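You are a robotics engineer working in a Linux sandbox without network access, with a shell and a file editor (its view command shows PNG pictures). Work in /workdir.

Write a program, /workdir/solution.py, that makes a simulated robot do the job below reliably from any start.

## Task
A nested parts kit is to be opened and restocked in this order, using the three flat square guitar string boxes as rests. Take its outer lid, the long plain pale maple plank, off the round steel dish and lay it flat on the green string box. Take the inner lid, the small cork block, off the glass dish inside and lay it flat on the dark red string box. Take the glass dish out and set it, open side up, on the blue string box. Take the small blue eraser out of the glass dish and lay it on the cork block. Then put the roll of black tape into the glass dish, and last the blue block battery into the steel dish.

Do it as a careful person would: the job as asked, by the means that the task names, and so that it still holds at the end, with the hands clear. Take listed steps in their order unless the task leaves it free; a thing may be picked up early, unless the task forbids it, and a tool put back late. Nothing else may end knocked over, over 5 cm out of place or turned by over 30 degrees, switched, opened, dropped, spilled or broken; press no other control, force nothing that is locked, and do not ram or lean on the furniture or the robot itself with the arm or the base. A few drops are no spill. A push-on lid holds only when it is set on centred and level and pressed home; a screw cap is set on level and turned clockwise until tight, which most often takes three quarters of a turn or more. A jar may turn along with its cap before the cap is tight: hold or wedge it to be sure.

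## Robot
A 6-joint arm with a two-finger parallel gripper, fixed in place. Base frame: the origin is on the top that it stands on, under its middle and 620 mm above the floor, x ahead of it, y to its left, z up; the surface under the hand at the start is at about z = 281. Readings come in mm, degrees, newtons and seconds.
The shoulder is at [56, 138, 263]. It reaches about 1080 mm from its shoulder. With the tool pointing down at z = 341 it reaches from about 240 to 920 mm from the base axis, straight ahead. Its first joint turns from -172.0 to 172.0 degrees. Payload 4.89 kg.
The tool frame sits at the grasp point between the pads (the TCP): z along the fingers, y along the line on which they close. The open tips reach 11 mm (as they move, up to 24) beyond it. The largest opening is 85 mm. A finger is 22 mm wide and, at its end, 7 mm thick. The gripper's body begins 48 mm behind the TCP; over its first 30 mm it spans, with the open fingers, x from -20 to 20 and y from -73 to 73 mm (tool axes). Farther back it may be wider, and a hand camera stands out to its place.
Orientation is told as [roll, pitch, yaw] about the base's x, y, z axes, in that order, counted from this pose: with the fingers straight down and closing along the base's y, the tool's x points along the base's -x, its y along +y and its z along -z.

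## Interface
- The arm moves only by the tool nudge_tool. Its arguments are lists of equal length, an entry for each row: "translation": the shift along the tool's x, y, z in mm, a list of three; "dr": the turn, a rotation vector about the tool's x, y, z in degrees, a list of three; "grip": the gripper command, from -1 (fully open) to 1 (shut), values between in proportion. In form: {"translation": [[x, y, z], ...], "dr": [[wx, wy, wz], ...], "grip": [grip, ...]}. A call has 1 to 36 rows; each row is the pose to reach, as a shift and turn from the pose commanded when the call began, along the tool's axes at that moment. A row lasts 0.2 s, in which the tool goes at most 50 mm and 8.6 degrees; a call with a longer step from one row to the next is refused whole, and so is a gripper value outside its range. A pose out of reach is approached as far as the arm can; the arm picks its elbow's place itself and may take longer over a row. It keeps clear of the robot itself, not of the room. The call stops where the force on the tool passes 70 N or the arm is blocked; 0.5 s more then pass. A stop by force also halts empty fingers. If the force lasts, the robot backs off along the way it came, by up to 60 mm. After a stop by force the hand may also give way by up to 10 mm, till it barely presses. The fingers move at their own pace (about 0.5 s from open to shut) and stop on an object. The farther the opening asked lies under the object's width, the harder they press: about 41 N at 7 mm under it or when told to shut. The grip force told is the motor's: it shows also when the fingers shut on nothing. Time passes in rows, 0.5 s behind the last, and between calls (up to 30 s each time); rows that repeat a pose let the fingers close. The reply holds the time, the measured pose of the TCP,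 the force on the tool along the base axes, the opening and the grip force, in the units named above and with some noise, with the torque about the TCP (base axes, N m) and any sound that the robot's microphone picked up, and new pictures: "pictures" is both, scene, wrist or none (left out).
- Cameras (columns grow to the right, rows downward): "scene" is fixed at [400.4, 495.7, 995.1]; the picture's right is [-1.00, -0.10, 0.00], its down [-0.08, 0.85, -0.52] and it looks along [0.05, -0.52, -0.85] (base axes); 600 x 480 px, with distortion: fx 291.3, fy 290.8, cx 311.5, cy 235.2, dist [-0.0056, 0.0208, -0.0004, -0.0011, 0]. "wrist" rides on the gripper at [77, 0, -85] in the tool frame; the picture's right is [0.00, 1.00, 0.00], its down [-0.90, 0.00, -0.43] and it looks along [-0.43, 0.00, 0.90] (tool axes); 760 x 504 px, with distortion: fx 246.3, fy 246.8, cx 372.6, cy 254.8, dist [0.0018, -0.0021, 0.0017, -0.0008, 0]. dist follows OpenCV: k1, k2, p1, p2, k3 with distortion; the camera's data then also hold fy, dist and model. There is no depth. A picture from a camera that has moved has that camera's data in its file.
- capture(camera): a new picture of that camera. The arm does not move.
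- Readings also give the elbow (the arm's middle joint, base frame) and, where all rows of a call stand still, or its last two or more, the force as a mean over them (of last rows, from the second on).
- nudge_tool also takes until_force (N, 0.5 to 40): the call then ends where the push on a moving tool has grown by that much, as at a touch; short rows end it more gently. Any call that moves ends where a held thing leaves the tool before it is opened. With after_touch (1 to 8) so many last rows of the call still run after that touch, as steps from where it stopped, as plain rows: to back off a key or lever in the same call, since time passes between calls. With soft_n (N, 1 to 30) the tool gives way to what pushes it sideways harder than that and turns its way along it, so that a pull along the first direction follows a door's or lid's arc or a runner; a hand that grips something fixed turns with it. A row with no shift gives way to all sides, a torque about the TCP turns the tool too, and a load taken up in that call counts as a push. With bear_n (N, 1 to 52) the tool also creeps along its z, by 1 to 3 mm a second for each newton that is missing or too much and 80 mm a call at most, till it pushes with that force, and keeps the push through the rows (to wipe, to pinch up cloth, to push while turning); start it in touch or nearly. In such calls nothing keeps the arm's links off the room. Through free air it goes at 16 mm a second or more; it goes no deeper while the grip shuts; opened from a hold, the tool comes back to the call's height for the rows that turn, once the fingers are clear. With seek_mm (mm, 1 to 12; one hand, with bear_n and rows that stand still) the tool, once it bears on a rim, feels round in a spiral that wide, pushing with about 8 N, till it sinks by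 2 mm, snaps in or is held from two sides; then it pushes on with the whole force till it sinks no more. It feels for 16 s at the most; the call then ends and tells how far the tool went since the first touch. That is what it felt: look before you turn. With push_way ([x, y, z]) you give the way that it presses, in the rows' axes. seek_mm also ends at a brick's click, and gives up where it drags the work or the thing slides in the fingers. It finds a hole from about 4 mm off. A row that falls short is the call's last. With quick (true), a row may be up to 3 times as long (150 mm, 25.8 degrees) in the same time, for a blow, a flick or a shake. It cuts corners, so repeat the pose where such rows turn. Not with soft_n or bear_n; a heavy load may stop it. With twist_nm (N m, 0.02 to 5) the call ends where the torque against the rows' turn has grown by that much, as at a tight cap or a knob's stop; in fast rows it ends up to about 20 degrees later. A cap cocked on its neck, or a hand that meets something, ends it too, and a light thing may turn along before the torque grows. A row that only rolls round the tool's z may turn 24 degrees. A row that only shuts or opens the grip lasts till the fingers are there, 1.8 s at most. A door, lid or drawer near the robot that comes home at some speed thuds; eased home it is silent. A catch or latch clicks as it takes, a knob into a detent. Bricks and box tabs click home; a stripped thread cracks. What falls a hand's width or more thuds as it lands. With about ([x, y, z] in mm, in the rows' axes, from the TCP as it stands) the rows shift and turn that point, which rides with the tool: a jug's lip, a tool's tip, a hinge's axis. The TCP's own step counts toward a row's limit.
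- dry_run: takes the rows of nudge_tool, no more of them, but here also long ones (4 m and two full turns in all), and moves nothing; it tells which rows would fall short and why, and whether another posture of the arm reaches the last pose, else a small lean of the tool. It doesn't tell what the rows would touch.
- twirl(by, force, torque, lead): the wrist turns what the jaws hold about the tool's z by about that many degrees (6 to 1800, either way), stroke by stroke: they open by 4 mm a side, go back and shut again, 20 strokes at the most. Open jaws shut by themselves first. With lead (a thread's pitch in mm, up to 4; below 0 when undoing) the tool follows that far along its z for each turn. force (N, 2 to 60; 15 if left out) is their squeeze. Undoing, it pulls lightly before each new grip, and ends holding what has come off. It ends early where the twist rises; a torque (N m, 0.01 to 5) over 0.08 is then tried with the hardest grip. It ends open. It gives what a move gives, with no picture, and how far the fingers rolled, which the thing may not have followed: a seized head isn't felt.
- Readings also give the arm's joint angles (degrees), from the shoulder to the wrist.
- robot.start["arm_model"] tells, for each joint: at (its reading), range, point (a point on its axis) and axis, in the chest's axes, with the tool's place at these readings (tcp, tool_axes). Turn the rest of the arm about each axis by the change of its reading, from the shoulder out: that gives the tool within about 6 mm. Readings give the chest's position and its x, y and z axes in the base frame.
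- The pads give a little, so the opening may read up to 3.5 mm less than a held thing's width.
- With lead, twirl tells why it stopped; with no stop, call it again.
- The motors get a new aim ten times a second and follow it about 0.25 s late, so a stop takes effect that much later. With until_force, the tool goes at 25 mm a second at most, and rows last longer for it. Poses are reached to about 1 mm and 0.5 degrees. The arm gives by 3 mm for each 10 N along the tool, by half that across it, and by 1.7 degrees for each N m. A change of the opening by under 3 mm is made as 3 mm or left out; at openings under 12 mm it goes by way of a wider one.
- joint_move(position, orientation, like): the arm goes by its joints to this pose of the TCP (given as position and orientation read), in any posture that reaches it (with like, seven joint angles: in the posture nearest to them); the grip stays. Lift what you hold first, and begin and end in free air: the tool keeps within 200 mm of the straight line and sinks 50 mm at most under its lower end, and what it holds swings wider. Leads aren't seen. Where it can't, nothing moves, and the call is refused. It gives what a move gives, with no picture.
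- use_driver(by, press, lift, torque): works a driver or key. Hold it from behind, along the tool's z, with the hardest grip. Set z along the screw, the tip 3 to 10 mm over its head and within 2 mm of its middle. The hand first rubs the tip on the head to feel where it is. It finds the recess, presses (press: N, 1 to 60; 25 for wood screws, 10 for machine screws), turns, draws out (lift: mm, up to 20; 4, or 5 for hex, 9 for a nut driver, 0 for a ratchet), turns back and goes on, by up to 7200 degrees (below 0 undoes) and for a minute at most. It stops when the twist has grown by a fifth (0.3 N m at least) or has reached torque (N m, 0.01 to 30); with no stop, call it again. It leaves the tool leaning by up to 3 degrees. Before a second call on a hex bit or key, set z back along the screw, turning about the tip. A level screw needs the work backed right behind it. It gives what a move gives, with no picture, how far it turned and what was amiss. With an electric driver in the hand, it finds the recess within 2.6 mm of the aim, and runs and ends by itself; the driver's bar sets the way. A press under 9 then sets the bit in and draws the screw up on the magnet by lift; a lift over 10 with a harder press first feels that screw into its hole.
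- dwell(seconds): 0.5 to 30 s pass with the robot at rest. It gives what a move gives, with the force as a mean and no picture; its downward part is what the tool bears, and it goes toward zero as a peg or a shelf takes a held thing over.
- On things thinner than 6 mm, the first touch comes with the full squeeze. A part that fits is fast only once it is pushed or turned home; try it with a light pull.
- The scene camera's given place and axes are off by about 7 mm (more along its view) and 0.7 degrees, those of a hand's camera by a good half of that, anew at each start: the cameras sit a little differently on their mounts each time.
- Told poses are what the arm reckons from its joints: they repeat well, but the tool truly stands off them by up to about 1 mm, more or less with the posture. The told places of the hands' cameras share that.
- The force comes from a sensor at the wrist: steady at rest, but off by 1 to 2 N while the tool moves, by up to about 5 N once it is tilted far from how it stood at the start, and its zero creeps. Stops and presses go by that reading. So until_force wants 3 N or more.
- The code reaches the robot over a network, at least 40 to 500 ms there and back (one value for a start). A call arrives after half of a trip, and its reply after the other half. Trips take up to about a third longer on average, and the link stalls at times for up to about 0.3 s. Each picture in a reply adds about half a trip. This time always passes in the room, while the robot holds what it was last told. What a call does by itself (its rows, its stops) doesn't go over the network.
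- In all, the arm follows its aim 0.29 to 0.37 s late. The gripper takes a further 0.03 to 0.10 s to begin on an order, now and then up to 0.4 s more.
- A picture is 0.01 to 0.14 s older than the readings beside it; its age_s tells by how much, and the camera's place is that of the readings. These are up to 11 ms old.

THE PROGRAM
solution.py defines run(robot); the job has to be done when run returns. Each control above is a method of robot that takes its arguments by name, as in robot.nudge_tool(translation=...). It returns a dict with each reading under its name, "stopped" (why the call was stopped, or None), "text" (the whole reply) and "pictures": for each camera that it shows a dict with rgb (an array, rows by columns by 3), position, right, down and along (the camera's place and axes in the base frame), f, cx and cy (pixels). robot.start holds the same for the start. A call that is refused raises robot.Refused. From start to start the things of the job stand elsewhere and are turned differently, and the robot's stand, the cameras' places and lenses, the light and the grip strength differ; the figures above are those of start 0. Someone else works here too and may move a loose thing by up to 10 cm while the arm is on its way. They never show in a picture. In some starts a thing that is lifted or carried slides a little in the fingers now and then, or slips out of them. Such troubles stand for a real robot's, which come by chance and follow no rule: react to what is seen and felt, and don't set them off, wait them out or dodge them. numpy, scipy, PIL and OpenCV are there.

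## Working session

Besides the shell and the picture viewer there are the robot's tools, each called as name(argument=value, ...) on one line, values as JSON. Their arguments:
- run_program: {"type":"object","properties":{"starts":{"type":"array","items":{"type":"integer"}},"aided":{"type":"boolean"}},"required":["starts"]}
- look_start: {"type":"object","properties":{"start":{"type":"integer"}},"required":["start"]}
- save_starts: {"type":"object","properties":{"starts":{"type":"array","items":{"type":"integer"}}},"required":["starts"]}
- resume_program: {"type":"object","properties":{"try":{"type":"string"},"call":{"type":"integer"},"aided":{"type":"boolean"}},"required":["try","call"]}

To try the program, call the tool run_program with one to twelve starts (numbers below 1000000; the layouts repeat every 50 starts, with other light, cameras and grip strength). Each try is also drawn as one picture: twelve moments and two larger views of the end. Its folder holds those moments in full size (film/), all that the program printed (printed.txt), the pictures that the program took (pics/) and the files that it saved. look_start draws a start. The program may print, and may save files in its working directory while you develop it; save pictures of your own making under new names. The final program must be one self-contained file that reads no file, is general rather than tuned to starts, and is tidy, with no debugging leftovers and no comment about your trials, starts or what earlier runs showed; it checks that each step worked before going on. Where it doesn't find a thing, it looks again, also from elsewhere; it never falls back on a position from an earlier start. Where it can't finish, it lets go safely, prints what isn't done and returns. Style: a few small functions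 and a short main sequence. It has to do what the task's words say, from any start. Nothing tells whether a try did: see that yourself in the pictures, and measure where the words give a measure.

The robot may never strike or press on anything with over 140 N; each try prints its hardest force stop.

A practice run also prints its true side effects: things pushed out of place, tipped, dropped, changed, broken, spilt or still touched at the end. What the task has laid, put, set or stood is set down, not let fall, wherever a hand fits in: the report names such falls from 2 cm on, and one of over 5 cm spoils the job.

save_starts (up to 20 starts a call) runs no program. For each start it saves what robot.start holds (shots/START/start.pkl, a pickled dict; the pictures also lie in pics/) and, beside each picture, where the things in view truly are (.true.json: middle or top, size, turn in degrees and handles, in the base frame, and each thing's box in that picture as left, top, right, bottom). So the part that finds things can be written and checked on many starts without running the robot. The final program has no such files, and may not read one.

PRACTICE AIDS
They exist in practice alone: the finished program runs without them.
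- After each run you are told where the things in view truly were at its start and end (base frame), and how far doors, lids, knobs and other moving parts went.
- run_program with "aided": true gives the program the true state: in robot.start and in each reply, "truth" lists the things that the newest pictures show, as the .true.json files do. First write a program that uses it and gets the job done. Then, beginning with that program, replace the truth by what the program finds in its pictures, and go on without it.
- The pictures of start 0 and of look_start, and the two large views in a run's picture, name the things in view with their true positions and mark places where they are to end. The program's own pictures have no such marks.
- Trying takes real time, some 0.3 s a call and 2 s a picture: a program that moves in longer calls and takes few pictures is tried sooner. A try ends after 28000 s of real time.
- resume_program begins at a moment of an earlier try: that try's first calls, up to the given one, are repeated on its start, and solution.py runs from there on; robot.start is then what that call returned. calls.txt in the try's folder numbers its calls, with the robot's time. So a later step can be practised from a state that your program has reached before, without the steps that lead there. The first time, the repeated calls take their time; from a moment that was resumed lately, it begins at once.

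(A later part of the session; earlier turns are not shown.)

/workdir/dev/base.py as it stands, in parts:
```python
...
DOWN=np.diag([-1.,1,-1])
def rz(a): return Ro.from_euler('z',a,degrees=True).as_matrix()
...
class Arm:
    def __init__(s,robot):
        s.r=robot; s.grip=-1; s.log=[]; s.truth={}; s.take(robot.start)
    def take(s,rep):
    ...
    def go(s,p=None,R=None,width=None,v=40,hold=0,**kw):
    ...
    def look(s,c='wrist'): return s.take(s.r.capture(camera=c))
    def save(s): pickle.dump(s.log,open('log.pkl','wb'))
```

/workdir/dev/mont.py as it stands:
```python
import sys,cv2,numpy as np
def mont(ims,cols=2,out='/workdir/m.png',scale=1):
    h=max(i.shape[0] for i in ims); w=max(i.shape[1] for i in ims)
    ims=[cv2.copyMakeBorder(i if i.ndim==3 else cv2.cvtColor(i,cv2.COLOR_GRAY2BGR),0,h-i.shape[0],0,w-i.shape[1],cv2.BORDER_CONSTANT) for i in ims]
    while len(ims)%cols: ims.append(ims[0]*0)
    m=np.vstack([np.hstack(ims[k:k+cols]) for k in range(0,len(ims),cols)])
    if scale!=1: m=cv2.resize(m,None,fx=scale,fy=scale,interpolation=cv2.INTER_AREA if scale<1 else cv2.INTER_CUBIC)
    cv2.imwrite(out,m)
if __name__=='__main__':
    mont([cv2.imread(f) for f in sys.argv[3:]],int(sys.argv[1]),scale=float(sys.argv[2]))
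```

View /workdir/m.png

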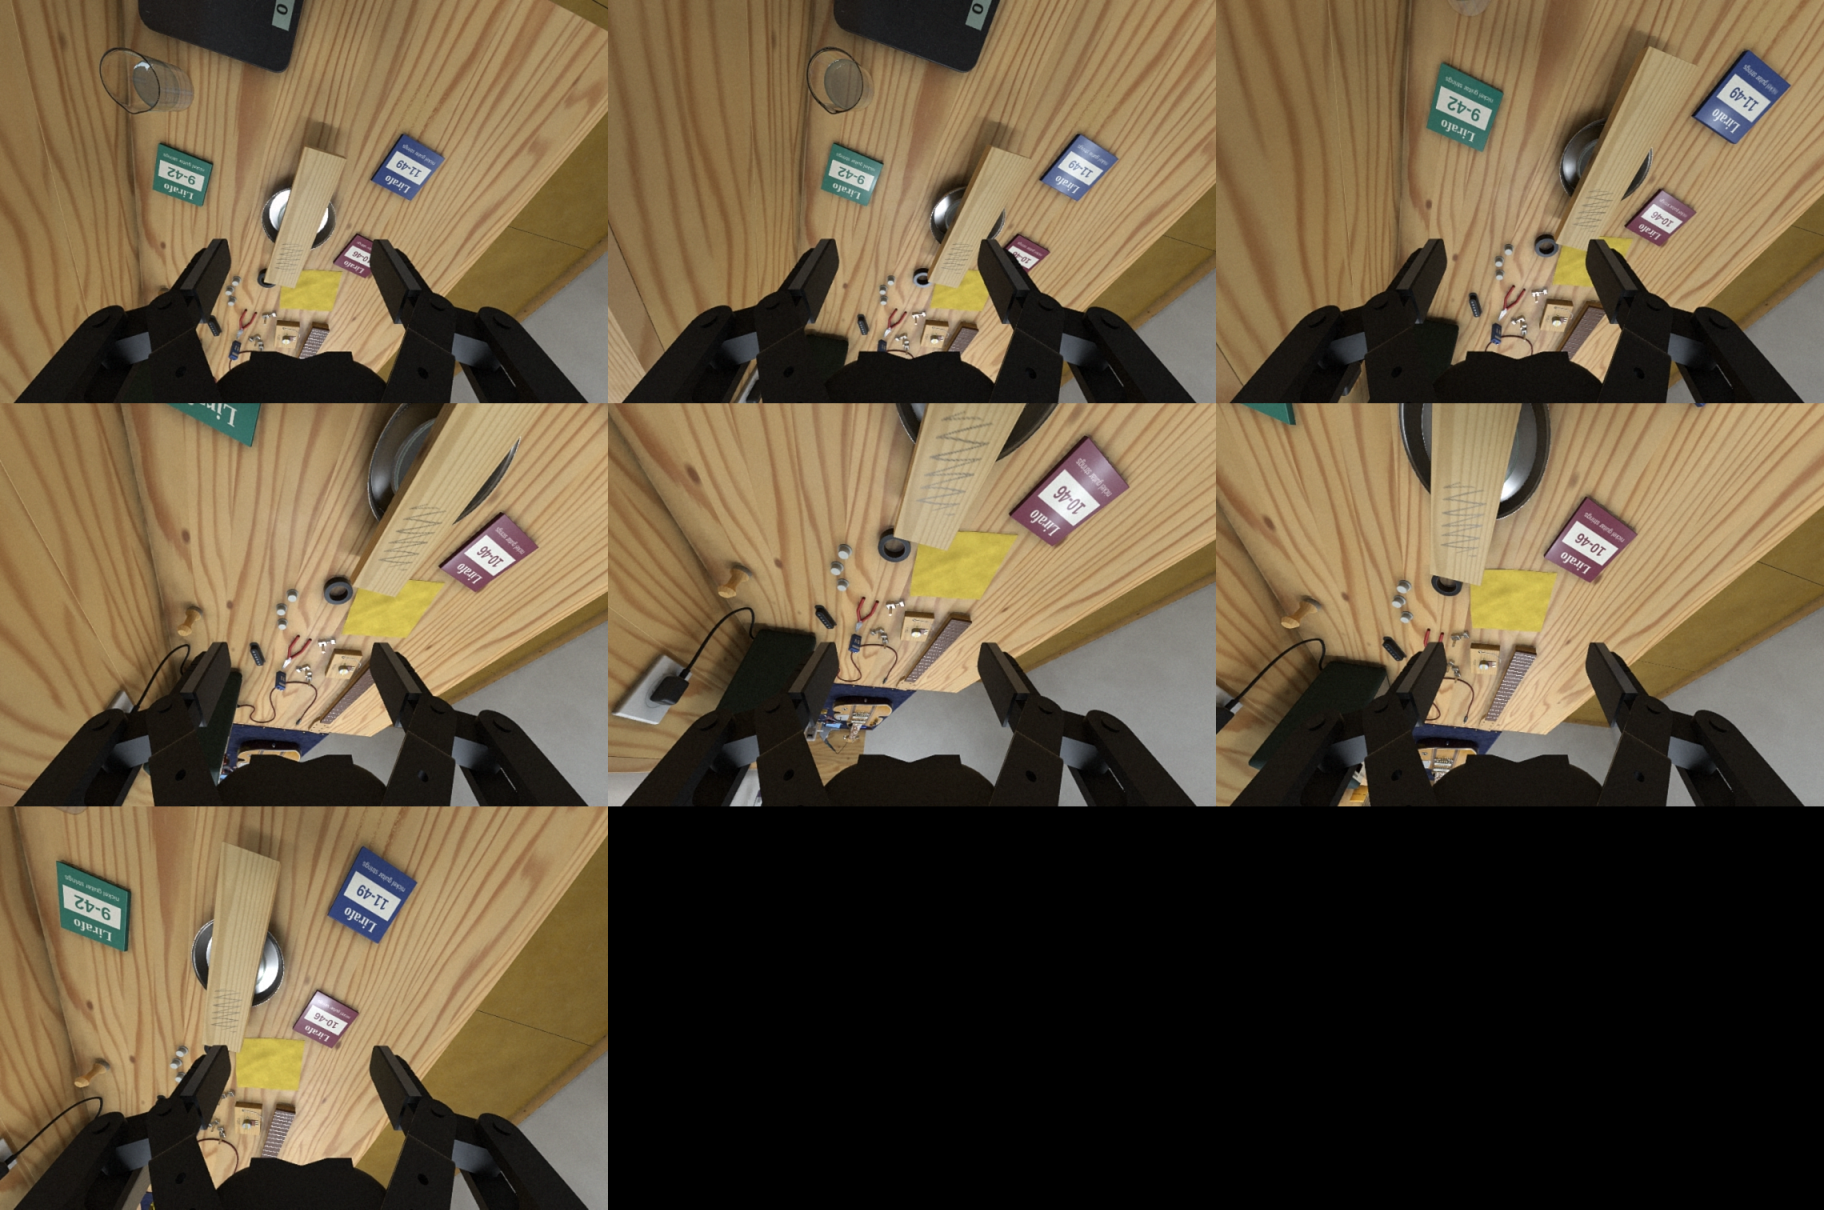

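```bash
cd /workdir; python3 - <<'E'
import pickle,numpy as np,json
T=pickle.load(open('runs/006_start25/truth.pkl','rb'))
for k,v in T.items(): print(k,v['centre'],v.get('size'),v.get('yaw'),v.get('foot_top_z'))
s=pickle.load(open('shots/25/start.pkl','rb')); print(s['arm_model'])
s=pickle.load(open('shots/20/start.pkl','rb')); print(s['arm_model']['point'])
def ray(p,u,v): return p['along']+p['right']*(u-p['cx'])/p['f']+p['down']*(v-p['cy'])/p['fy']
p=pickle.load(open('shots/29/start.pkl','rb'))['pictures']['scene']
for uv in [(360,158),(360,145),(300,148)]:
    d=ray(p,*uv); print(p['position']+d*(-150-p['position'][1])/d[1])
L=pickle.load(open('runs/006_start25/log.pkl','rb'))
p=L[5]['pictures']['wrist']; d=ray(p,(855-608)/.8,(642-403)/.8); q=p['position']+d*(305-p['position'][2])/d[2]; print(q,np.hypot(*q[:2]))
import cv2
im=p['rgb'][:,:,::-1]; cv2.imwrite('m.png',cv2.resize(im[160:400,200:500],None,fx=3,fy=3,interpolation=cv2.INTER_CUBIC))
E
```

```text
maple blank [339.0, 622.0, 342.0] [300.0, 70.0, 22.0] -135.0 [331.0, 353.0]
green string box [505.0, 438.0, 286.0] [100.0, 100.0, 9.0] -52.0 [281.0, 290.0]
red string box [263.0, 803.0, 286.0] [100.0, 100.0, 9.0] -58.0 [281.0, 290.0]
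glass dish [339.0, 622.0, 307.0] [86.0, 84.0, 24.0] -135.0 [295.0, 319.0]
blue string box [106.0, 638.0, 286.0] [100.0, 100.0, 9.0] -55.0 [281.0, 290.0]
black insulating tape [500.0, 750.0, 290.0] [52.0, 49.0, 17.0] 42.0 [281.0, 298.0]
steel parts dish [339.0, 622.0, 302.0] [150.0, 146.0, 42.0] -135.0 [281.0, 323.0]
kitchen scale tare button [155.0, 276.0, 300.0] None None None
kitchen scale [255.0, 255.0, 290.0] [170.0, 220.0, 18.0] -135.0 [281.0, 299.0]
lab beaker [414.0, 315.0, 329.0] [75.0, 71.0, 95.0] -135.0 [281.0, 376.0]
block battery [748.0, 952.0, 305.0] [26.0, 18.0, 48.0] -74.0 [281.0, 330.0]
spare control knob [636.0, 778.0, 288.0] [23.0, 23.0, 15.0] -135.0 [281.0, 296.0]
yellow polishing cloth [431.0, 851.0, 283.0] None None None
felt wax dauber [778.0, 665.0, 311.0] [30.0, 30.0, 60.0] -135.0 [281.0, 341.0]
spare machine head [577.0, 880.0, 297.0] [41.0, 18.0, 32.0] 165.0 [281.0, 313.0]
amplifier plug [887.0, 697.0, 470.0] [34.0, 38.0, 41.0] -135.0 [451.0, 489.0]
white jig wire [539.0, 965.0, 300.0] None None None
red pliers handle [662.0, 886.0, 285.0] None None None
red pliers [677.0, 878.0, 285.0] [140.0, 29.0, 10.0] -143.0 [280.0, 290.0]
potentiometer wiring jig [576.0, 979.0, 297.0] [110.0, 70.0, 31.0] -126.0 [281.0, 312.0]
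{'at': [69.62, -14.46, 0.0, 83.2, 68.73, 90.0, 69.63], 'range': [[-170.0, 170.0], [-95.0, 112.0], [0.0, 0.0], [2.0, 164.0], [-66.0, 273.0], [-170.0, 170.0], [-175.0, 175.0]], 'point': [[60.0, 0.0, 0.0], [-69.4, 48.1, 0.0], [-69.4, 48.1, 0.0], [16.5, -97.0, 411.6], [143.7, 245.4, 553.7], [24.7, 289.7, 553.7], [59.5, 383.4, 453.7]], 'axis': [[0.0, 0.0, 1.0], [-0.9374, 0.3483, 0.0], [0.0, 0.0, 0.0], [-0.9374, 0.3483, 0.0], [0.9374, -0.3483, 0.0], [-0.3483, -0.9374, 0.0002], [-0.0001, -0.0001, -1.0]], 'slides': [False, False, False, False, False, False, False], 'tcp': [59.5, 383.4, 311.6], 'tool_axes': [[-1.0, 0.0002, 0.0001], [0.0002, 1.0, -0.0001], [-0.0001, -0.0001, -1.0]]}
[[60.0, 0.0, 0.0], [101.0, 131.8, 0.0], [101.0, 131.8, 0.0], [-29.8, 35.2, 414.0], [332.7, -77.4, 511.6], [370.4, 43.8, 511.6], [466.0, 14.1, 411.6]]
[ 535.19522022 -150.          566.63763315]
[ 540.8397784  -150.          609.65897732]
[ 762.45232315 -150.          575.97521908]
[734.02876018 939.0718155  305.        ] 1191.911949535454
```

View /workdir/m.png

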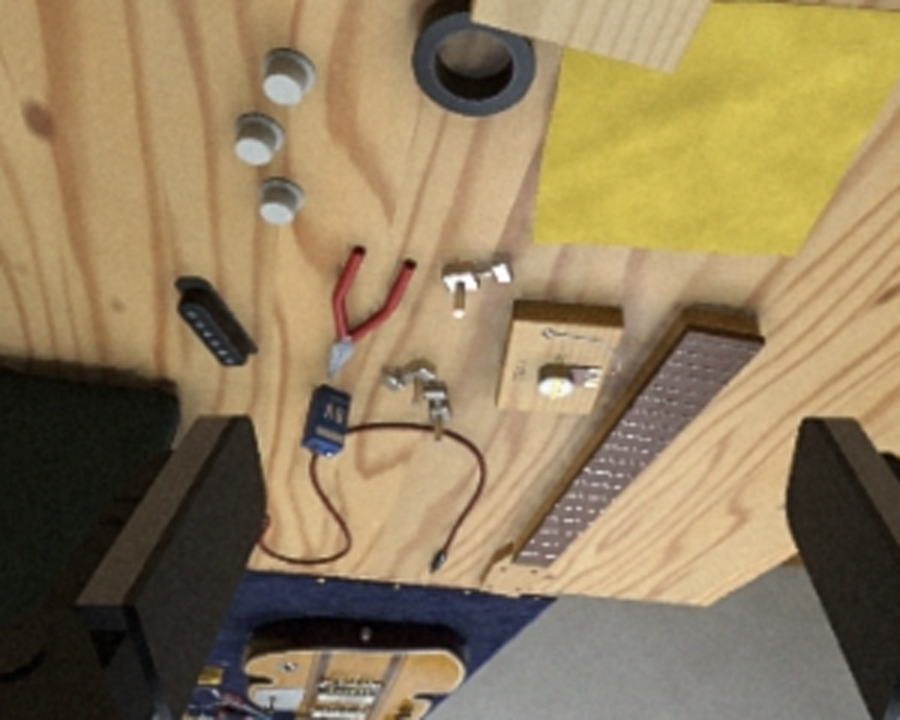

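```bash
cd /workdir; cat > dev/cal0.py <<'E'
import pickle,numpy as np,cv2,sys,time
from scipy.spatial.transform import Rotation as Ro
from scipy.optimize import least_squares
from scipy import ndimage as ndi
sys.path.insert(0,'/workdir/dev')
from mont import mont
np.set_printoptions(precision=2,suppress=True,linewidth=200)
class V:
    def __init__(s,p):
        s.p=p; s.rgb=p['rgb']; s.A0=np.array([p['right'],p['down'],p['along']]).T; s.o0=np.array(p['position']); s.fix(np.zeros(6))
        s.g=np.log(p['rgb'][:,:,1].astype(np.float32)+8)
    def fix(s,m): s.o=s.o0+s.A0@m[:3]; s.A=s.A0@Ro.from_rotvec(m[3:6],degrees=True).as_matrix()
    def proj(s,P):
        c=(P-s.o)@s.A; z=np.maximum(c[...,2],1); x=c[...,0]/z; y=c[...,1]/z; r=np.minimum(x*x+y*y,4); k1,k2,p1,p2,k3=s.p['dist']; k=1+r*(k1+r*k2)
        return s.p['f']*(x*k+2*p1*x*y+p2*(r+2*x*x))+s.p['cx'], s.p['fy']*(y*k+p1*(r+2*y*y)+2*p2*x*y)+s.p['cy']
    def samp(s,im,P):
        u,v=s.proj(P); return cv2.remap(im,u.astype('f4'),v.astype('f4'),cv2.INTER_LINEAR,borderValue=(np.nan,)*4)
def load(r):
    L=pickle.load(open(f'/workdir/runs/{r}/log.pkl','rb')); T=pickle.load(open(f'/workdir/runs/{r}/truth.pkl','rb'))
    vs=[V(x['pictures']['wrist']) for x in L[1:]]
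    hand=ndi.binary_dilation(np.median([v.rgb.max(2) for v in vs],0)<70,iterations=6); hand[:280]=0
    for v in vs: v.hand=hand
    return vs,T
def calib(vs,c):
    X,Y=np.meshgrid(np.arange(-300,300,2.)+c[0],np.arange(-300,300,2.)+c[1]); m=np.array([0,0,0,0,0,0,281.])
    def res(m,sg):
        P=np.dstack([X,Y,X*0+m[6]]); S=[]
        for v in vs:
            v.fix(m); a=v.samp(np.where(v.hand,np.nan,v.g).astype('f4'),P); b=cv2.GaussianBlur(a,(0,0),sg); S.append((b-cv2.blur(b,(int(sg*4)|1,)*2))[::3,::3])
        S=np.array(S); ok=np.isfinite(S); S=np.nan_to_num(S); return ((S-S.sum(0)/np.maximum(ok.sum(0),1))).ravel(),ok.ravel()
    for sg in (3,3,3,2,2,1.5,1.5,1.5,1.5):
        r,ok=res(m,sg); st=np.array([.5,.5,.5,.1,.1,.1,.5]); J=[]
        for k in range(7):
            r2,ok2=res(m+np.eye(7)[k]*st,sg); J.append((r2-r)/st[k]); ok=ok&np.tile((ok2==res.__dict__.setdefault('o',None) if 0 else np.ones_like(ok2)).reshape(len(vs),-1).all(0),len(vs))&ok2
        J=np.array(J).T
        e=ndi.uniform_filter((r*r*ok).reshape(len(vs),100,100),(1,5,5)).ravel()[ok]; w=1/(e+np.percentile(e,30))**1.0
        d=np.linalg.lstsq(J[ok]*w[:,None],-r[ok]*w,rcond=None)[0]; m+=d*1.3
    for v in vs: v.fix(m)
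    return m,d
if __name__=='__main__':
  ims=[]
  for r in ['006_start1','006_start29','006_start20','006_start25']:
    vs,T=load(r); c=np.array(T['maple blank']['centre']); t=time.time(); m,d=calib(vs,c); print(r,m,d,time.time()-t)
    pickle.dump(m,open(f'/workdir/runs/{r}/m.pkl','wb'))
    B=Ro.from_euler('z',T['maple blank']['yaw']-180,degrees=True).as_matrix()
    X,Z=np.meshgrid(np.arange(-400,500,2.),np.arange(420,-20,-2.)); sc=[]
    for y in range(-375,-325,2):
        P=np.dstack([X,X*0+y,Z])@B.T+[c[0],c[1],281]; S=[]
        for v in vs:
            a=v.samp(np.where(v.hand,np.nan,v.g).astype('f4'),P); b=cv2.GaussianBlur(a,(0,0),1); S.append(np.clip(b-cv2.blur(b,(9,9)),-.05,.05))
        S=np.nan_to_num(S); sc.append((((S.sum(0)**2-(S*S).sum(0))[70:190]).sum(),y))
    print(sorted(sc)[-3:]); y=max(sc)[1]
    P=np.dstack([X,X*0+y,Z])@B.T+[c[0],c[1],281]
    for k in (1,8): ims.append(np.nan_to_num(vs[k].samp(vs[k].rgb.astype('f4'),P))[:,:,::-1].astype('u1').copy()); [cv2.line(ims[-1],(0,(420-h)//2),(30,(420-h)//2),(255,0,0)) for h in (0,100,200,300,400)]
  mont(ims[:4],2,scale=1.5)
E
python3 dev/cal0.py
```

```text
 ** On entry to DLASCL parameter number  4 had an illegal value
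 ** On entry to DLASCL parameter number  4 had an illegal value/workdir/dev/cal0.py:36: RuntimeWarning: divide by zero encountered in divide
  e=ndi.uniform_filter((r*r*ok).reshape(len(vs),100,100),(1,5,5)).ravel()[ok]; w=1/(e+np.percentile(e,30))**1.0
/workdir/dev/cal0.py:37: RuntimeWarning: invalid value encountered in multiply
  d=np.linalg.lstsq(J[ok]*w[:,None],-r[ok]*w,rcond=None)[0]; m+=d*1.3
Traceback (most recent call last):
  File "/workdir/dev/cal0.py", line 43, in <module>
    vs,T=load(r); c=np.array(T['maple blank']['centre']); t=time.time(); m,d=calib(vs,c); print(r,m,d,time.time()-t)
                                                                             ~~~~~^^^^^^
  File "/workdir/dev/cal0.py", line 37, in calib
    d=np.linalg.lstsq(J[ok]*w[:,None],-r[ok]*w,rcond=None)[0]; m+=d*1.3
      ~~~~~~~~~~~~~~~^^^^^^^^^^^^^^^^^^^^^^^^^^^^^^^^^^^^^
numpy.linalg.LinAlgError: SVD did not converge in Linear Least Squares
```

View /workdir/m.png

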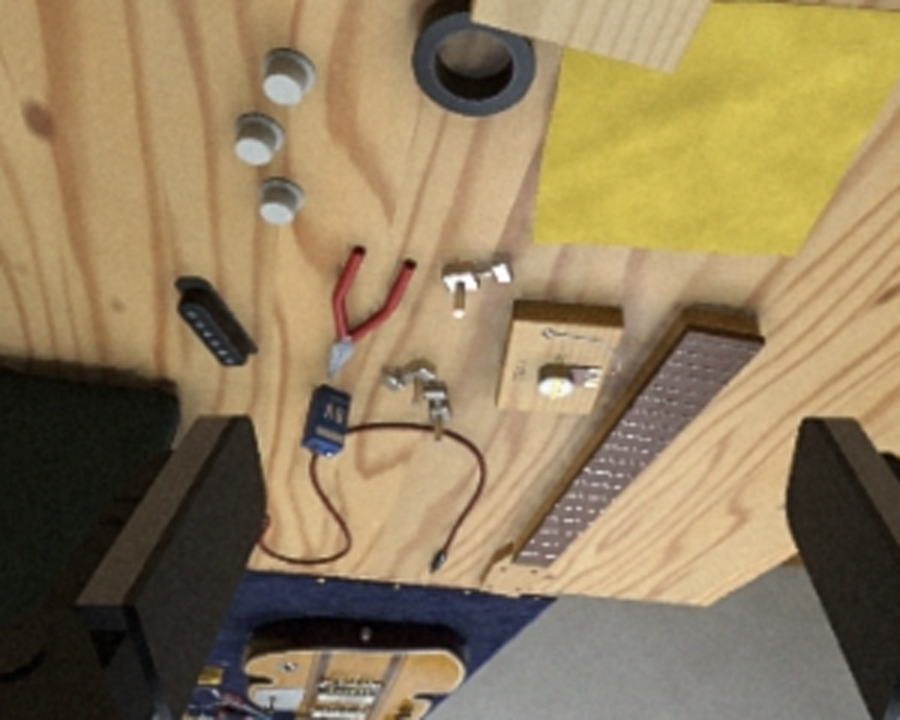

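```bash
cd /workdir; sed -i 's/w=1\/(e+np.percentile(e,30))\*\*1.0/w=1\/(np.abs(e)+1e-4)/' dev/cal0.py; python3 dev/cal0.py
```

```text
006_start1 [  0.   0.   0.   0.   0.   0. 281.] [0. 0. 0. 0. 0. 0. 0.] 3.4855048656463623
[(np.float32(0.0), -331), (np.float32(0.0), -329), (np.float32(0.0), -327)]
006_start29 [  0.   0.   0.   0.   0.   0. 281.] [0. 0. 0. 0. 0. 0. 0.] 2.427966833114624
[(np.float32(0.0), -331), (np.float32(0.0), -329), (np.float32(0.0), -327)]
006_start20 [  3.47  12.45  -6.13   0.23   0.18   0.41 290.39] [ 0.32  0.54 -0.28  0.05 -0.02  0.02  0.53] 2.5717079639434814
[(np.float32(0.0), -331), (np.float32(0.0), -329), (np.float32(0.0), -327)]
006_start25 [  0.   0.   0.   0.   0.   0. 281.] [0. 0. 0. 0. 0. 0. 0.] 2.4658262729644775
[(np.float32(0.0), -331), (np.float32(0.0), -329), (np.float32(0.0), -327)]
```

View /workdir/m.png

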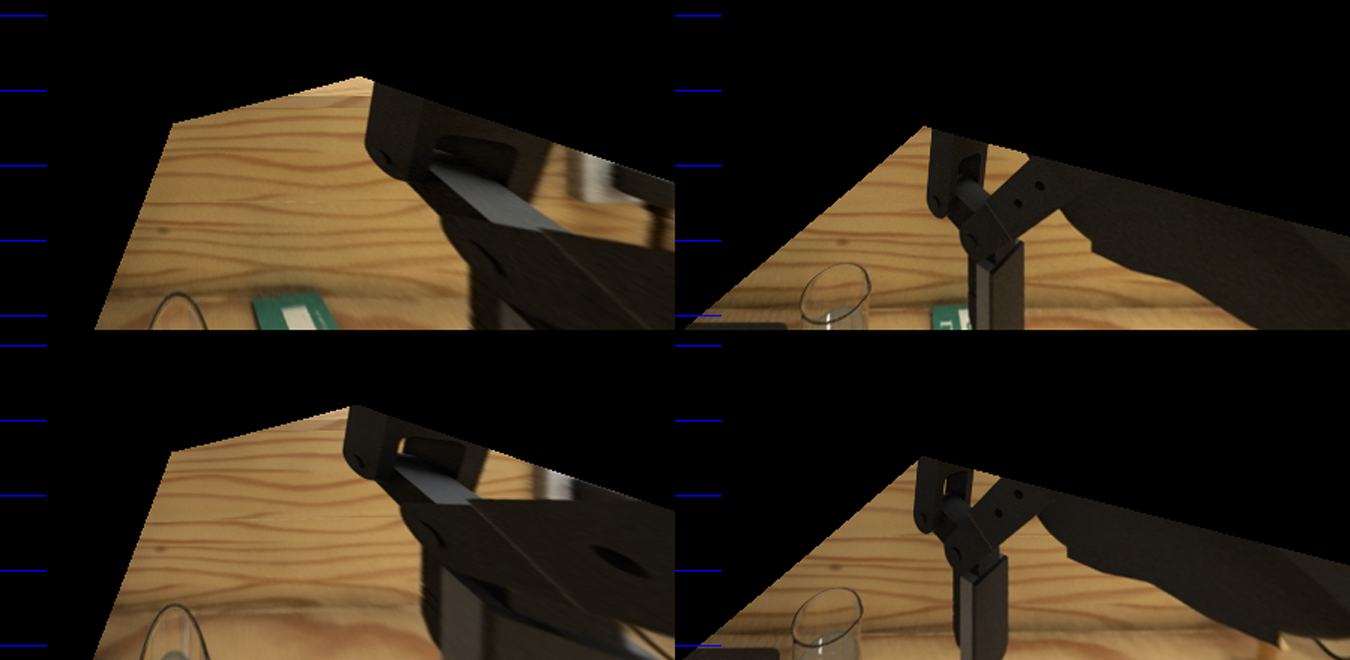

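```bash
cd /workdir; sed -i 's/cv2.blur(b,(int(sg\*4)|1,)\*2)/cv2.GaussianBlur(b,(int(sg*5)|1,)*2,sg*1.6)/; s/cv2.blur(b,(9,9))/cv2.GaussianBlur(b,(11,11),3)/; s/cv2.GaussianBlur(a,(0,0),sg)/cv2.GaussianBlur(a,(int(sg*3)|1,)*2,sg*.7)/' dev/cal0.py; python3 dev/cal0.py; python3 - <<'E'
import cv2
m=cv2.imread('/workdir/m.png'); cv2.imwrite('/workdir/m.png',cv2.resize(m[40:330,:460],None,fx=2,fy=2))
E
```

```text
006_start1 [  1.85   7.29 -13.48   0.44  -0.35   0.05 288.19] [ 0.04  0.32 -0.53  0.01 -0.01  0.01  0.59] 3.6566028594970703
[(np.float32(193.77606), -341), (np.float32(208.04076), -345), (np.float32(216.8148), -343)]
006_start29 [  4.64   4.26  -4.71   0.06   0.27  -0.51 284.64] [ 0.04  0.19 -0.18  0.01 -0.    0.    0.24] 3.144392967224121
[(np.float32(167.23656), -347), (np.float32(169.5202), -343), (np.float32(179.91583), -345)]
006_start20 [  3.54   9.38  -4.5    0.18   0.32   0.08 287.98] [ 0.26  0.6  -0.46 -0.    0.    0.01  0.73] 2.1199581623077393
[(np.float32(117.55138), -345), (np.float32(125.61484), -349), (np.float32(130.16023), -347)]
006_start25 [  0.26   7.01  -8.67  -0.34  -0.15  -0.08 294.19] [ 0.01  0.54 -0.67  0.03  0.01  0.01  0.84] 2.4594833850860596
[(np.float32(212.97005), -341), (np.float32(242.59084), -345), (np.float32(247.30377), -343)]
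```

View /workdir/m.png

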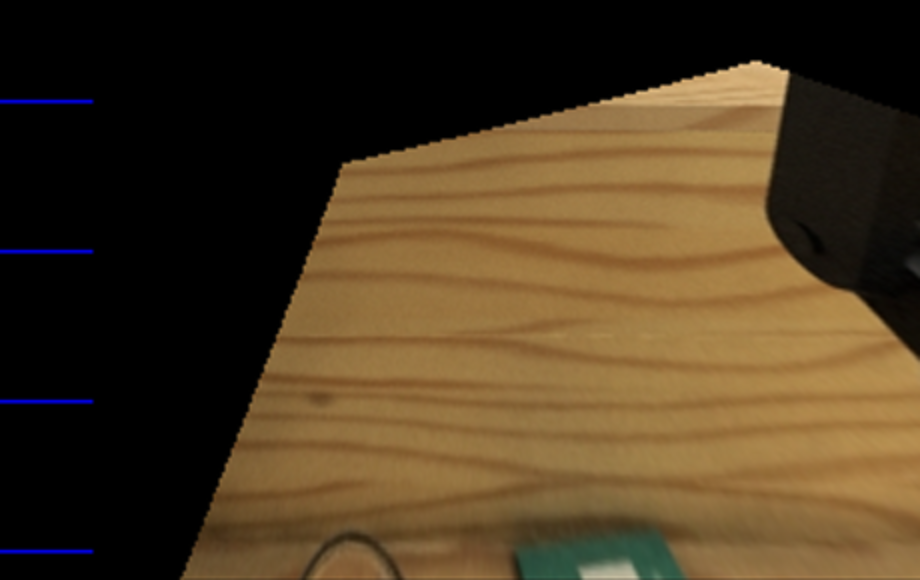

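```bash
cd /workdir; sed -i "s/^        print('go'.*/        if s.verbose: print('go',np.round(p),rep['position'],rep['orientation'],rep['contact_force'],rep['gripper_width'],(rep['stopped'] or '')[:150])/; s/s.r=robot;/s.r=robot; s.verbose=False;/" dev/base.py; cat dev/base.py > solution.py; cat >> solution.py <<'E'
def run(robot):
    a=Arm(robot); T=a.truth
    a.go([720,60,500],width=30); a.go([720,60,311],v=25); a.verbose=True
    for y in range(50,-90,-10):
        r=a.go([720,y,311],v=4)
        if r['stopped'] or abs(r['position'][1]-y)>5:
            print(r['text']); a.look('scene'); break
    a.go([720,60,311],v=10); a.go([720,60,500])
    d=a.R.T@(np.array([720,-80,311])-a.p)
    print(robot.dry_run(translation=[d.tolist()],dr=[[0,0,0]],grip=[0]))
    d=a.R.T@(np.array([1000,-80,311])-a.p)
    print(robot.dry_run(translation=[d.tolist()],dr=[[0,0,0]],grip=[0]))
E
```

```text
(no output)
```

run_program(starts=[28], aided=true)

```text
start 28: the program ran to its end; ended at 17 s after 12 calls; force stops 0; side effects: none; picture: runs/007_start28/film.png
truly, at the start (base frame, mm): maple blank middle [680.0, 200.0, 342.0], turned 180.0 degrees; green string box middle [527.0, 69.0, 286.0], turned -80.0 degrees; red string box middle [751.0, 394.0, 286.0], turned -162.0 degrees; glass dish middle [680.0, 200.0, 307.0], turned 180.0 degrees; blue string box middle [610.0, 387.0, 286.0], turned -178.0 degrees; black insulating tape middle [957.0, 28.0, 290.0], turned -112.0 degrees; block battery middle [861.0, 93.0, 305.0], turned 17.0 degrees; steel parts dish middle [680.0, 200.0, 302.0], turned 180.0 degrees; kitchen scale tare button middle [305.0, 86.0, 300.0], slid to -0.0 (shut 0.0, open 2.0); kitchen scale middle [360.0, 0.0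, 290.0], turned 180.0 degrees
truly, at the end (base frame, mm): maple blank middle [680.0, 200.0, 342.0], turned 180.0 degrees; green string box middle [527.0, 69.0, 286.0], turned -80.0 degrees; red string box middle [751.0, 394.0, 286.0], turned -162.0 degrees; glass dish middle [680.0, 200.0, 307.0], turned 180.0 degrees; blue string box middle [610.0, 387.0, 286.0], turned -178.0 degrees; black insulating tape middle [957.0, 28.0, 290.0], turned -112.0 degrees; block battery middle [861.0, 93.0, 305.0], turned 17.0 degrees; steel parts dish middle [680.0, 200.0, 302.0], turned 180.0 degrees; spare control knob middle [920.0, 100.0, 288.0], turned 180.0 degrees; lab beaker middle [515.0, -70.0, 329.0], turned 180.0 degrees; spare control knob middle [960.0, 88.0, 288.0], turned 180.0 degrees; spare control knob middle [1000.0, 100.0, 288.0], turned 180.0 degrees; yellow polishing cloth middle [907.0, 297.0, 283.0], its own corners [[967.0, 387.0, 282.0], [815.0, 357.0, 283.0], [853.0, 209.0, 284.0], [999.0, 237.0, 283.0]], 97% lying open; felt wax dauber middle [1020.0, -80.0, 311.0], turned 180.0 degrees; spare machine head middle [1030.0, 214.0, 297.0], turned 120.0 degrees; kitchen scale middle [360.0, 0.0, 290.0], turned 180.0 degrees
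truly, parts that move: kitchen scale tare button slides from 0 (shut) to 2 (open) mm: -0 at the start, -0 to -0 on the way, -0 at the end
ank', 'centre': [680.0, 200.0, 342.0], 'size': [300.0, 70.0, 22.0], 'yaw': 180.0, 'tilt': 0, 'foot_top_z': [331.0, 353.0]}, {'name': 'green string box', 'centre': [527.0, 69.0, 286.0], 'size': [100.0, 100.0, 9.0], 'yaw': -80.0, 'tilt': 0, 'foot_top_z': [281.0, 290.0]}, {'name': 'red string box', 'centre': [751.0, 394.0, 286.0], 'size': [100.0, 100.0, 9.0], 'yaw': -162.0, 'tilt': 0, 'foot_top_z': [281.0, 290.0]}, {'name': 'glass dish', 'centre': [680.0, 200.0, 307.0], 'size': [86.0, 84.0, 24.0], 'yaw': 180.0, 'tilt': 0, 'foot_top_z': [295.0, 319.0]}, {'name': 'blue string box', 'centre': [610.0, 387.0, 286.0], 'size': [100.0, 100.0, 9.0], 'yaw': -178.0, 'tilt': 0, 'foot_top_z': [281.0, 290.0]}, {'name': 'black insulating tape', 'centre': [957.0, 28.0, 290.0], 'size': [52.0, 49.0, 17.0], 'yaw': -112.0, 'tilt': 0, 'foot_top_z': [281.0, 298.0]}, {'name': 'block battery', 'centre': [861.0, 93.0, 305.0], 'size': [26.0, 18.0, 48.0], 'yaw': 17.0, 'tilt': 0, 'foot_top_z': [281.0, 330.0]}, {'name': 'steel parts dish', 'centre': [680.0, 200.0, 302.0], 'size': [150.0, 146.0, 42.0], 'yaw': 180.0, 'tilt': 0, 'foot_top_z': [281.0, 323.0]}, {'name': 'spare control knob', 'centre': [920.0, 100.0, 288.0], 'size': [23.0, 23.0, 15.0], 'yaw': 180.0, 'tilt': 0, 'foot_top_z': [281.0, 296.0]}, {'name': 'lab beaker', 'centre': [515.0, -70.0, 329.0], 'size': [75.0, 71.0, 95.0], 'yaw': 180.0, 'tilt': 0, 'foot_top_z': [281.0, 376.0]}, {'name': 'spare control knob', 'centre': [960.0, 88.0, 288.0], 'size': [23.0, 23.0, 15.0], 'yaw': 180.0, 'tilt': 0, 'foot_top_z': [281.0, 296.0]}, {'name': 'spare control knob', 'centre': [1000.0, 100.0, 288.0], 'size': [23.0, 23.0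, 15.0], 'yaw': 180.0, 'tilt': 0, 'foot_top_z': [281.0, 296.0]}, {'name': 'yellow polishing cloth', 'centre': [907.0, 297.0, 283.0], 'corners': [[853.0, 209.0, 284.0], [999.0, 237.0, 283.0], [967.0, 387.0, 282.0], [815.0, 357.0, 283.0]], 'top_z': 288.0, 'own_corners': [[967.0, 387.0, 282.0], [815.0, 357.0, 283.0], [853.0, 209.0, 284.0], [999.0, 237.0, 283.0]], 'lies_open': 0.97}, {'name': 'felt wax dauber', 'centre': [1020.0, -80.0, 311.0], 'size': [30.0, 30.0, 60.0], 'yaw': 180.0, 'tilt': 0, 'foot_top_z': [281.0, 341.0]}, {'name': 'spare machine head', 'centre': [1030.0, 214.0, 297.0], 'size': [41.0, 18.0, 32.0], 'yaw': 120.0, 'tilt': 0, 'foot_top_z': [281.0, 313.0]}, {'name': 'kitchen scale', 'centre': [360.0, 0.0, 290.0], 'size': [170.0, 220.0, 18.0], 'yaw': 180.0, 'tilt': 0, 'foot_top_z': [281.0, 299.0]}], 'pictures': {}}
```

```bash
cd /workdir; cut -c1-520 runs/007_start28/printed.txt | grep -v chest; python3 dev/mont.py 1 1.6 $(ls runs/007_start28/pics/*scene.png | tail -1)
```

```text
go [720.  50. 311.] [719.9, 49.5, 310.8] [0.0, -0.1, 0.0] [-0.2, 0.0, 0.0] 30.4 
go [720.  40. 311.] [719.8, 40.9, 310.9] [0.0, -0.1, 0.0] [-0.1, 0.4, 0.2] 30.4 
go [720.  30. 311.] [720.3, 29.5, 311.0] [0.0, -0.1, 0.0] [0.0, 0.6, -0.4] 30.4 
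go [720.  20. 311.] [719.8, 22.5, 311.1] [0.0, -0.1, 0.2] [-0.4, 0.2, -0.1] 30.4 
go [720.  10. 311.] [719.6, 33.9, 310.7] [-0.1, -0.1, 0.7] [-0.3, -0.5, 0.3] 30.4 stopped in row 4: the arm was blocked (forearm on something outside); the commanded pose is now the measured one
clock: 13.3
position: [719.6, 33.9, 310.7]
orientation: [-0.1, -0.1, 0.7]
contact_force: [-0.3, -0.5, 0.3]
moment: [0.06, -0.06, -0.02]
gripper_width: 30.4
grip_force: 0.1
joint angles: [-8.7, 23.2, 0.0, 81.7, 105.0, 90.1, -9.4]
elbow: [227.1, -17.8, 654.1]
joints allow a turn about the tool's z of: [180.0, -160.0]
the forearm leant on something, up to 79 N
hardest press of base, trunk or arm so far: 78 N
stops so far: 1
stopped in row 4: the arm was blocked (forearm on something outside); the commanded pose is now the measured one
go [720.  60. 311.] [720.2, 60.0, 310.9] [-0.1, -0.1, 0.7] [0.0, -0.6, -0.1] 30.4 
go [720.  60. 500.] [719.4, 60.1, 500.3] [-0.1, -0.2, 0.7] [-0.1, 0.1, -0.2] 30.4 
{'stopped': None, 'text': 'every row is in reach', 'every row is in reach': '', 'truth': [{'name': 'maple blank', 'centre': [680.0, 200.0, 342.0], 'size': [300.0, 70.0, 22.0], 'yaw': 180.0, 'tilt': 0, 'foot_top_z': [331.0, 353.0]}, {'name': 'green string box', 'centre': [527.0, 69.0, 286.0], 'size': [100.0, 100.0, 9.0], 'yaw': -80.0, 'tilt': 0, 'foot_top_z': [281.0, 290.0]}, {'name': 'red string box', 'centre': [751.0, 394.0, 286.0], 'size': [100.0, 100.0, 9.0], 'yaw': -162.0, 'tilt': 0, 'foot_top_z': [281.0, 290.0
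{'stopped': None, 'text': 'would fall short: row 1 (row 1: joint 3 at its end (1 is at the shoulder); short by 115.0 mm and 0.0 degrees; no clear posture reaches the last pose from here; it does with the tool turned by [0.0, -30.0, 0.0] degrees about the base axes)', 'would fall short': 'row 1 (row 1: joint 3 at its end (1 is at the shoulder); short by 115.0 mm and 0.0 degrees; no clear posture reaches the last pose from here; it does with the tool turned by [0.0, -30.0, 0.0] degrees about the base axes)', 'truth':
```

View /workdir/m.png

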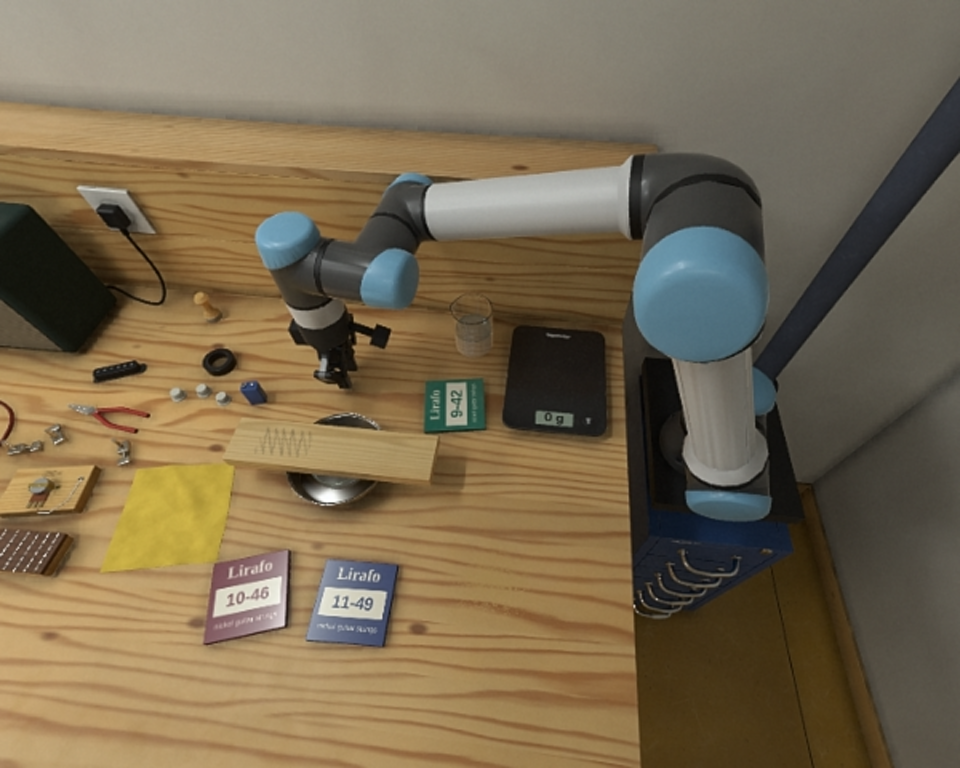

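```bash
cd /workdir; cat dev/base.py > solution.py; cat >> solution.py <<'E'
def rx(a): return Ro.from_euler('x',a,degrees=True).as_matrix()
def run(robot):
    a=Arm(robot); T=a.truth
    def show(*ks):
        a.look('scene')
        for k,v in T.items():
            if any(x in k for x in ks): print([v[q] for q in ('name','centre','yaw','tilt','foot_top_z')])
    R=rx(-55)@DOWN
    a.go([450,230,640]); 
    a.go([450,340,640],rx(55)@DOWN); a.look('scene')
    a.go(R=rx(55)@rz(90)@DOWN); a.look('scene')
    a.go(width=25,hold=2); a.look('scene')
    a.go([450,230,640],DOWN)
    R=rx(-32)@rz(90)@DOWN
    a.go([660,20,480],R,width=20); tip=np.array([660,-75,290.]); z=R[:,2]
    a.go(tip-24*z+[0,0,60]); a.go(tip-24*z+[0,0,14]); a.verbose=True
    a.go(a.p+[0,0,-20],R,v=2,until_force=4); show('green')
    a.go(a.p+[0,0,-1.5],R); a.go(a.p+[10,15,0],R,v=4);  show('green'); a.go(a.p+[10,15,0],R,v=4); show('green'); a.verbose=False
    a.go(a.p+[0,0,150]); a.go([680,200,460],DOWN,width=85); a.go([680,200,356],v=20); a.go(width=0,hold=2); a.go([680,200,460],v=20)
    g=np.array(T['red string box']['centre']); R=rx(-23)@DOWN
    p=np.array([g[0],g[1],290+11*.92+35*.39])-14*R[:,2]
    a.go(p+[0,0,100],R); a.go(p+[0,0,10]); a.verbose=True; a.go(p+[0,0,-10],v=2,until_force=4); show('maple','red s')
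    for w in (66,69,72,75,80): r=a.go(width=w); print([r[k] for k in r if 'sound' in k or 'heard' in k]); show('maple')
    a.go(a.p-50*R[:,2],v=10); show('maple','red s')
    a.save()
E
```

```text
(no output)
```

run_program(starts=[1], aided=true)

```text
start 1: the program ran to its end; ended at 50 s after 39 calls; force stops 0; side effects: none; picture: runs/008_start1/film.png
truly, at the start (base frame, mm): maple blank middle [680.0, 200.0, 342.0], turned 180.0 degrees; green string box middle [670.0, -91.0, 286.0], turned 87.0 degrees; red string box middle [729.0, 389.0, 286.0], turned -103.0 degrees; glass dish middle [680.0, 200.0, 307.0], turned 180.0 degrees; blue string box middle [478.0, 260.0, 286.0], turned -131.0 degrees; black insulating tape middle [792.0, -47.0, 290.0], turned 78.0 degrees; block battery middle [962.0, -33.0, 305.0], turned 35.0 degrees; steel parts dish middle [680.0, 200.0, 302.0], turned 180.0 degrees; lab beaker middle [515.0, -70.0, 329.0], turned 180.0 degrees; kitchen scale middle [360.0, 0.0, 290.0], turned 180.0 degrees; kitchen scale tare button middle [305.0, 86.0, 300.0], slid to -0.0 (shut 0.0, open 2.0)
truly, at the end (base frame, mm): maple blank middle [731.0, 384.0, 301.0], turned -180.0 degrees; green string box middle [691.0, -60.0, 286.0], turned 91.0 degrees; cork sanding block middle [680.0, 199.0, 325.0], turned 180.0 degrees; red string box middle [729.0, 389.0, 285.0], turned -103.0 degrees; glass dish middle [680.0, 199.0, 307.0], turned 180.0 degrees; blue string box middle [478.0, 260.0, 286.0], turned -131.0 degrees; blue fret eraser middle [680.0, 200.0, 301.0], turned 180.0 degrees; black insulating tape middle [792.0, -47.0, 290.0], turned 78.0 degrees; block battery middle [962.0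, -33.0, 305.0], turned 35.0 degrees; steel parts dish middle [680.0, 200.0, 302.0], turned 180.0 degrees; yellow polishing cloth middle [907.0, 297.0, 283.0], its own corners [[966.0, 387.0, 282.0], [815.0, 358.0, 283.0], [853.0, 210.0, 284.0], [999.0, 237.0, 283.0]], 97% lying open; spare machine head middle [1030.0, 214.0, 297.0], turned 120.0 degrees; spare control knob middle [920.0, 100.0, 288.0], turned 180.0 degrees; potentiometer wiring jig middle [1100.0, 285.0, 297.0], turned -171.0 degrees; spare control knob middle [960.0, 88.0, 288.0], turned 180.0 degrees
truly, parts that move: kitchen scale tare button slides from 0 (shut) to 2 (open) mm: -0 at the start, -0 to -0 on the way, -0 at the end; red pliers handle turns from 0 (shut) to 32 (open) degrees: -0 at the start, -0 to -0 on the way, -0 at the end
go [660. -62. 304.] [660.3, -62.1, 316.2] [0.2, 32.2, 90.3] [-0.8, -1.5, 2.8] 20.0 stopped in row 7: the force on the tool changed by as much as was asked; the commanded pose now lies on the row's line, as far along as the tool got
['green string box', [670.0, -91.0, 285.0], 87.0, 0, [281.0, 290.0]]
go [660. -62. 315.] [660.3, -62.3, 316.2] [0.0, 31.6, 89.7] [-0.8, -2.0, 6.0] 20.0 
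go [670. -47. 316.] [669.6, -47.6, 316.4] [-0.1, 32.0, 89.9] [-1.5, -3.6, 5.7] 20.0 
['green string box', [680.0, -76.0, 285.0], 89.0, 0, [281.0, 290.0]]
go [680. -33. 316.] [679.7, -32.9, 316.5] [-0.1, 32.1, 89.9] [-1.2, -3.5, 6.3] 20.0 
['green string box', [691.0, -61.0, 285.0], 91.0, 0, [281.0, 290.0]]
go [729. 394. 317.] [728.9, 393.4, 334.7] [-22.0, 0.0, 0.0] [0.0, -0.5, -0.1] 69.9 stopped in row 4: the force on the tool changed by as much as was asked; the commanded pose now lies on the row's line, as far along as the tool got
['maple blank', [730.0, 384.0, 314.0], -180.0, 22, [289.0, 338.0]]
['red string box', [729.0, 389.0, 286.0], -103.0, 0, [281.0, 290.0]]
go [729. 393. 335.] [730.0, 394.0, 334.8] [-22.0, 0.0, 0.0] [-0.4, -0.5, -1.6] 69.9 
[]
['maple blank', [730.0, 385.0, 314.0], -180.0, 22, [289.0, 338.0]]
go [730. 394. 335.] [730.0, 394.0, 335.2] [-22.4, -0.3, 0.0] [-0.7, -0.9, 1.4] 69.6 
[]
['maple blank', [731.0, 384.0, 301.0], -180.0, 0, [290.0, 312.0]]
go [730. 394. 335.] [730.0, 394.0, 335.1] [-22.4, -0.3, 0.0] [-0.8, -0.7, 1.2] 72.9 
[]
['maple blank', [731.0, 384.0, 301.0], -180.0, 0, [290.0, 312.0]]
go [730. 394. 335.] [730.0, 394.0, 335.0] [-22.4, -0.3, 0.0] [-0.3, -0.6, 1.5] 75.5 
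[]
['maple blank', [731.0, 384.0, 301.0], -180.0, 0, [290.0, 312.0]]
go [730. 394. 335.] [730.0, 394.0, 335.0] [-22.4, -0.3, 0.0] [-0.6, -0.7, 1.1] 80.7 
[]
['maple blank', [731.0, 384.0, 301.0], -180.0, 0, [290.0, 312.0]]
go [730. 414. 381.] [729.3, 413.5, 381.3] [-22.3, -0.4, 0.0] [-0.3, -0.7, 0.6] 80.7 
['maple blank', [731.0, 384.0, 301.0], -180.0, 0, [290.0, 312.0]]
['red string box', [729.0, 389.0, 285.0], -103.0, 0, [281.0, 290.0]]
```

```bash
cd /workdir; python3 - <<'E'
import sys; sys.path.insert(0,'dev')
from cal0 import *
L=pickle.load(open('runs/008_start1/log.pkl','rb'))
rx=lambda a:Ro.from_euler('x',a,degrees=True).as_matrix(); rz=lambda a:Ro.from_euler('z',a,degrees=True).as_matrix(); D=np.diag([-1.,1,-1])
ims=[]
for x,R,ax in ((L[1],rx(55)@D,0),(L[2],rx(55)@rz(90)@D,1),(L[3],rx(55)@rz(90)@D,1)):
    v=V(x['pictures']['scene']); A,Z=np.meshgrid(np.arange(-130,130,.5),np.arange(-300,40,.5))
    P=np.array([450,340,640])+A[...,None]*R[:,ax]+Z[...,None]*R[:,2]
    im=(255*(np.nan_to_num(v.samp(v.rgb.astype('f4'),P))/255)**.6)[:,:,::-1].astype('u1').copy()
    print(R.T@(v.o-[450,340,640]))
    for a in range(-100,101,50): im[::6,(a+130)*2]=(0,255,0); cv2.putText(im,str(a),((a+130)*2,12),0,.4,(0,0,255))
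    for z in range(-250,40,50): im[(z+300)*2,::6]=(0,255,0); cv2.putText(im,str(z),(0,(z+300)*2),0,.4,(0,0,255))
    ims.append(im)
mont(ims,3)
E
```

```text
[ 46.5  335.98 136.72]
[-335.98   46.5   136.72]
[-335.98   46.5   136.72]
```

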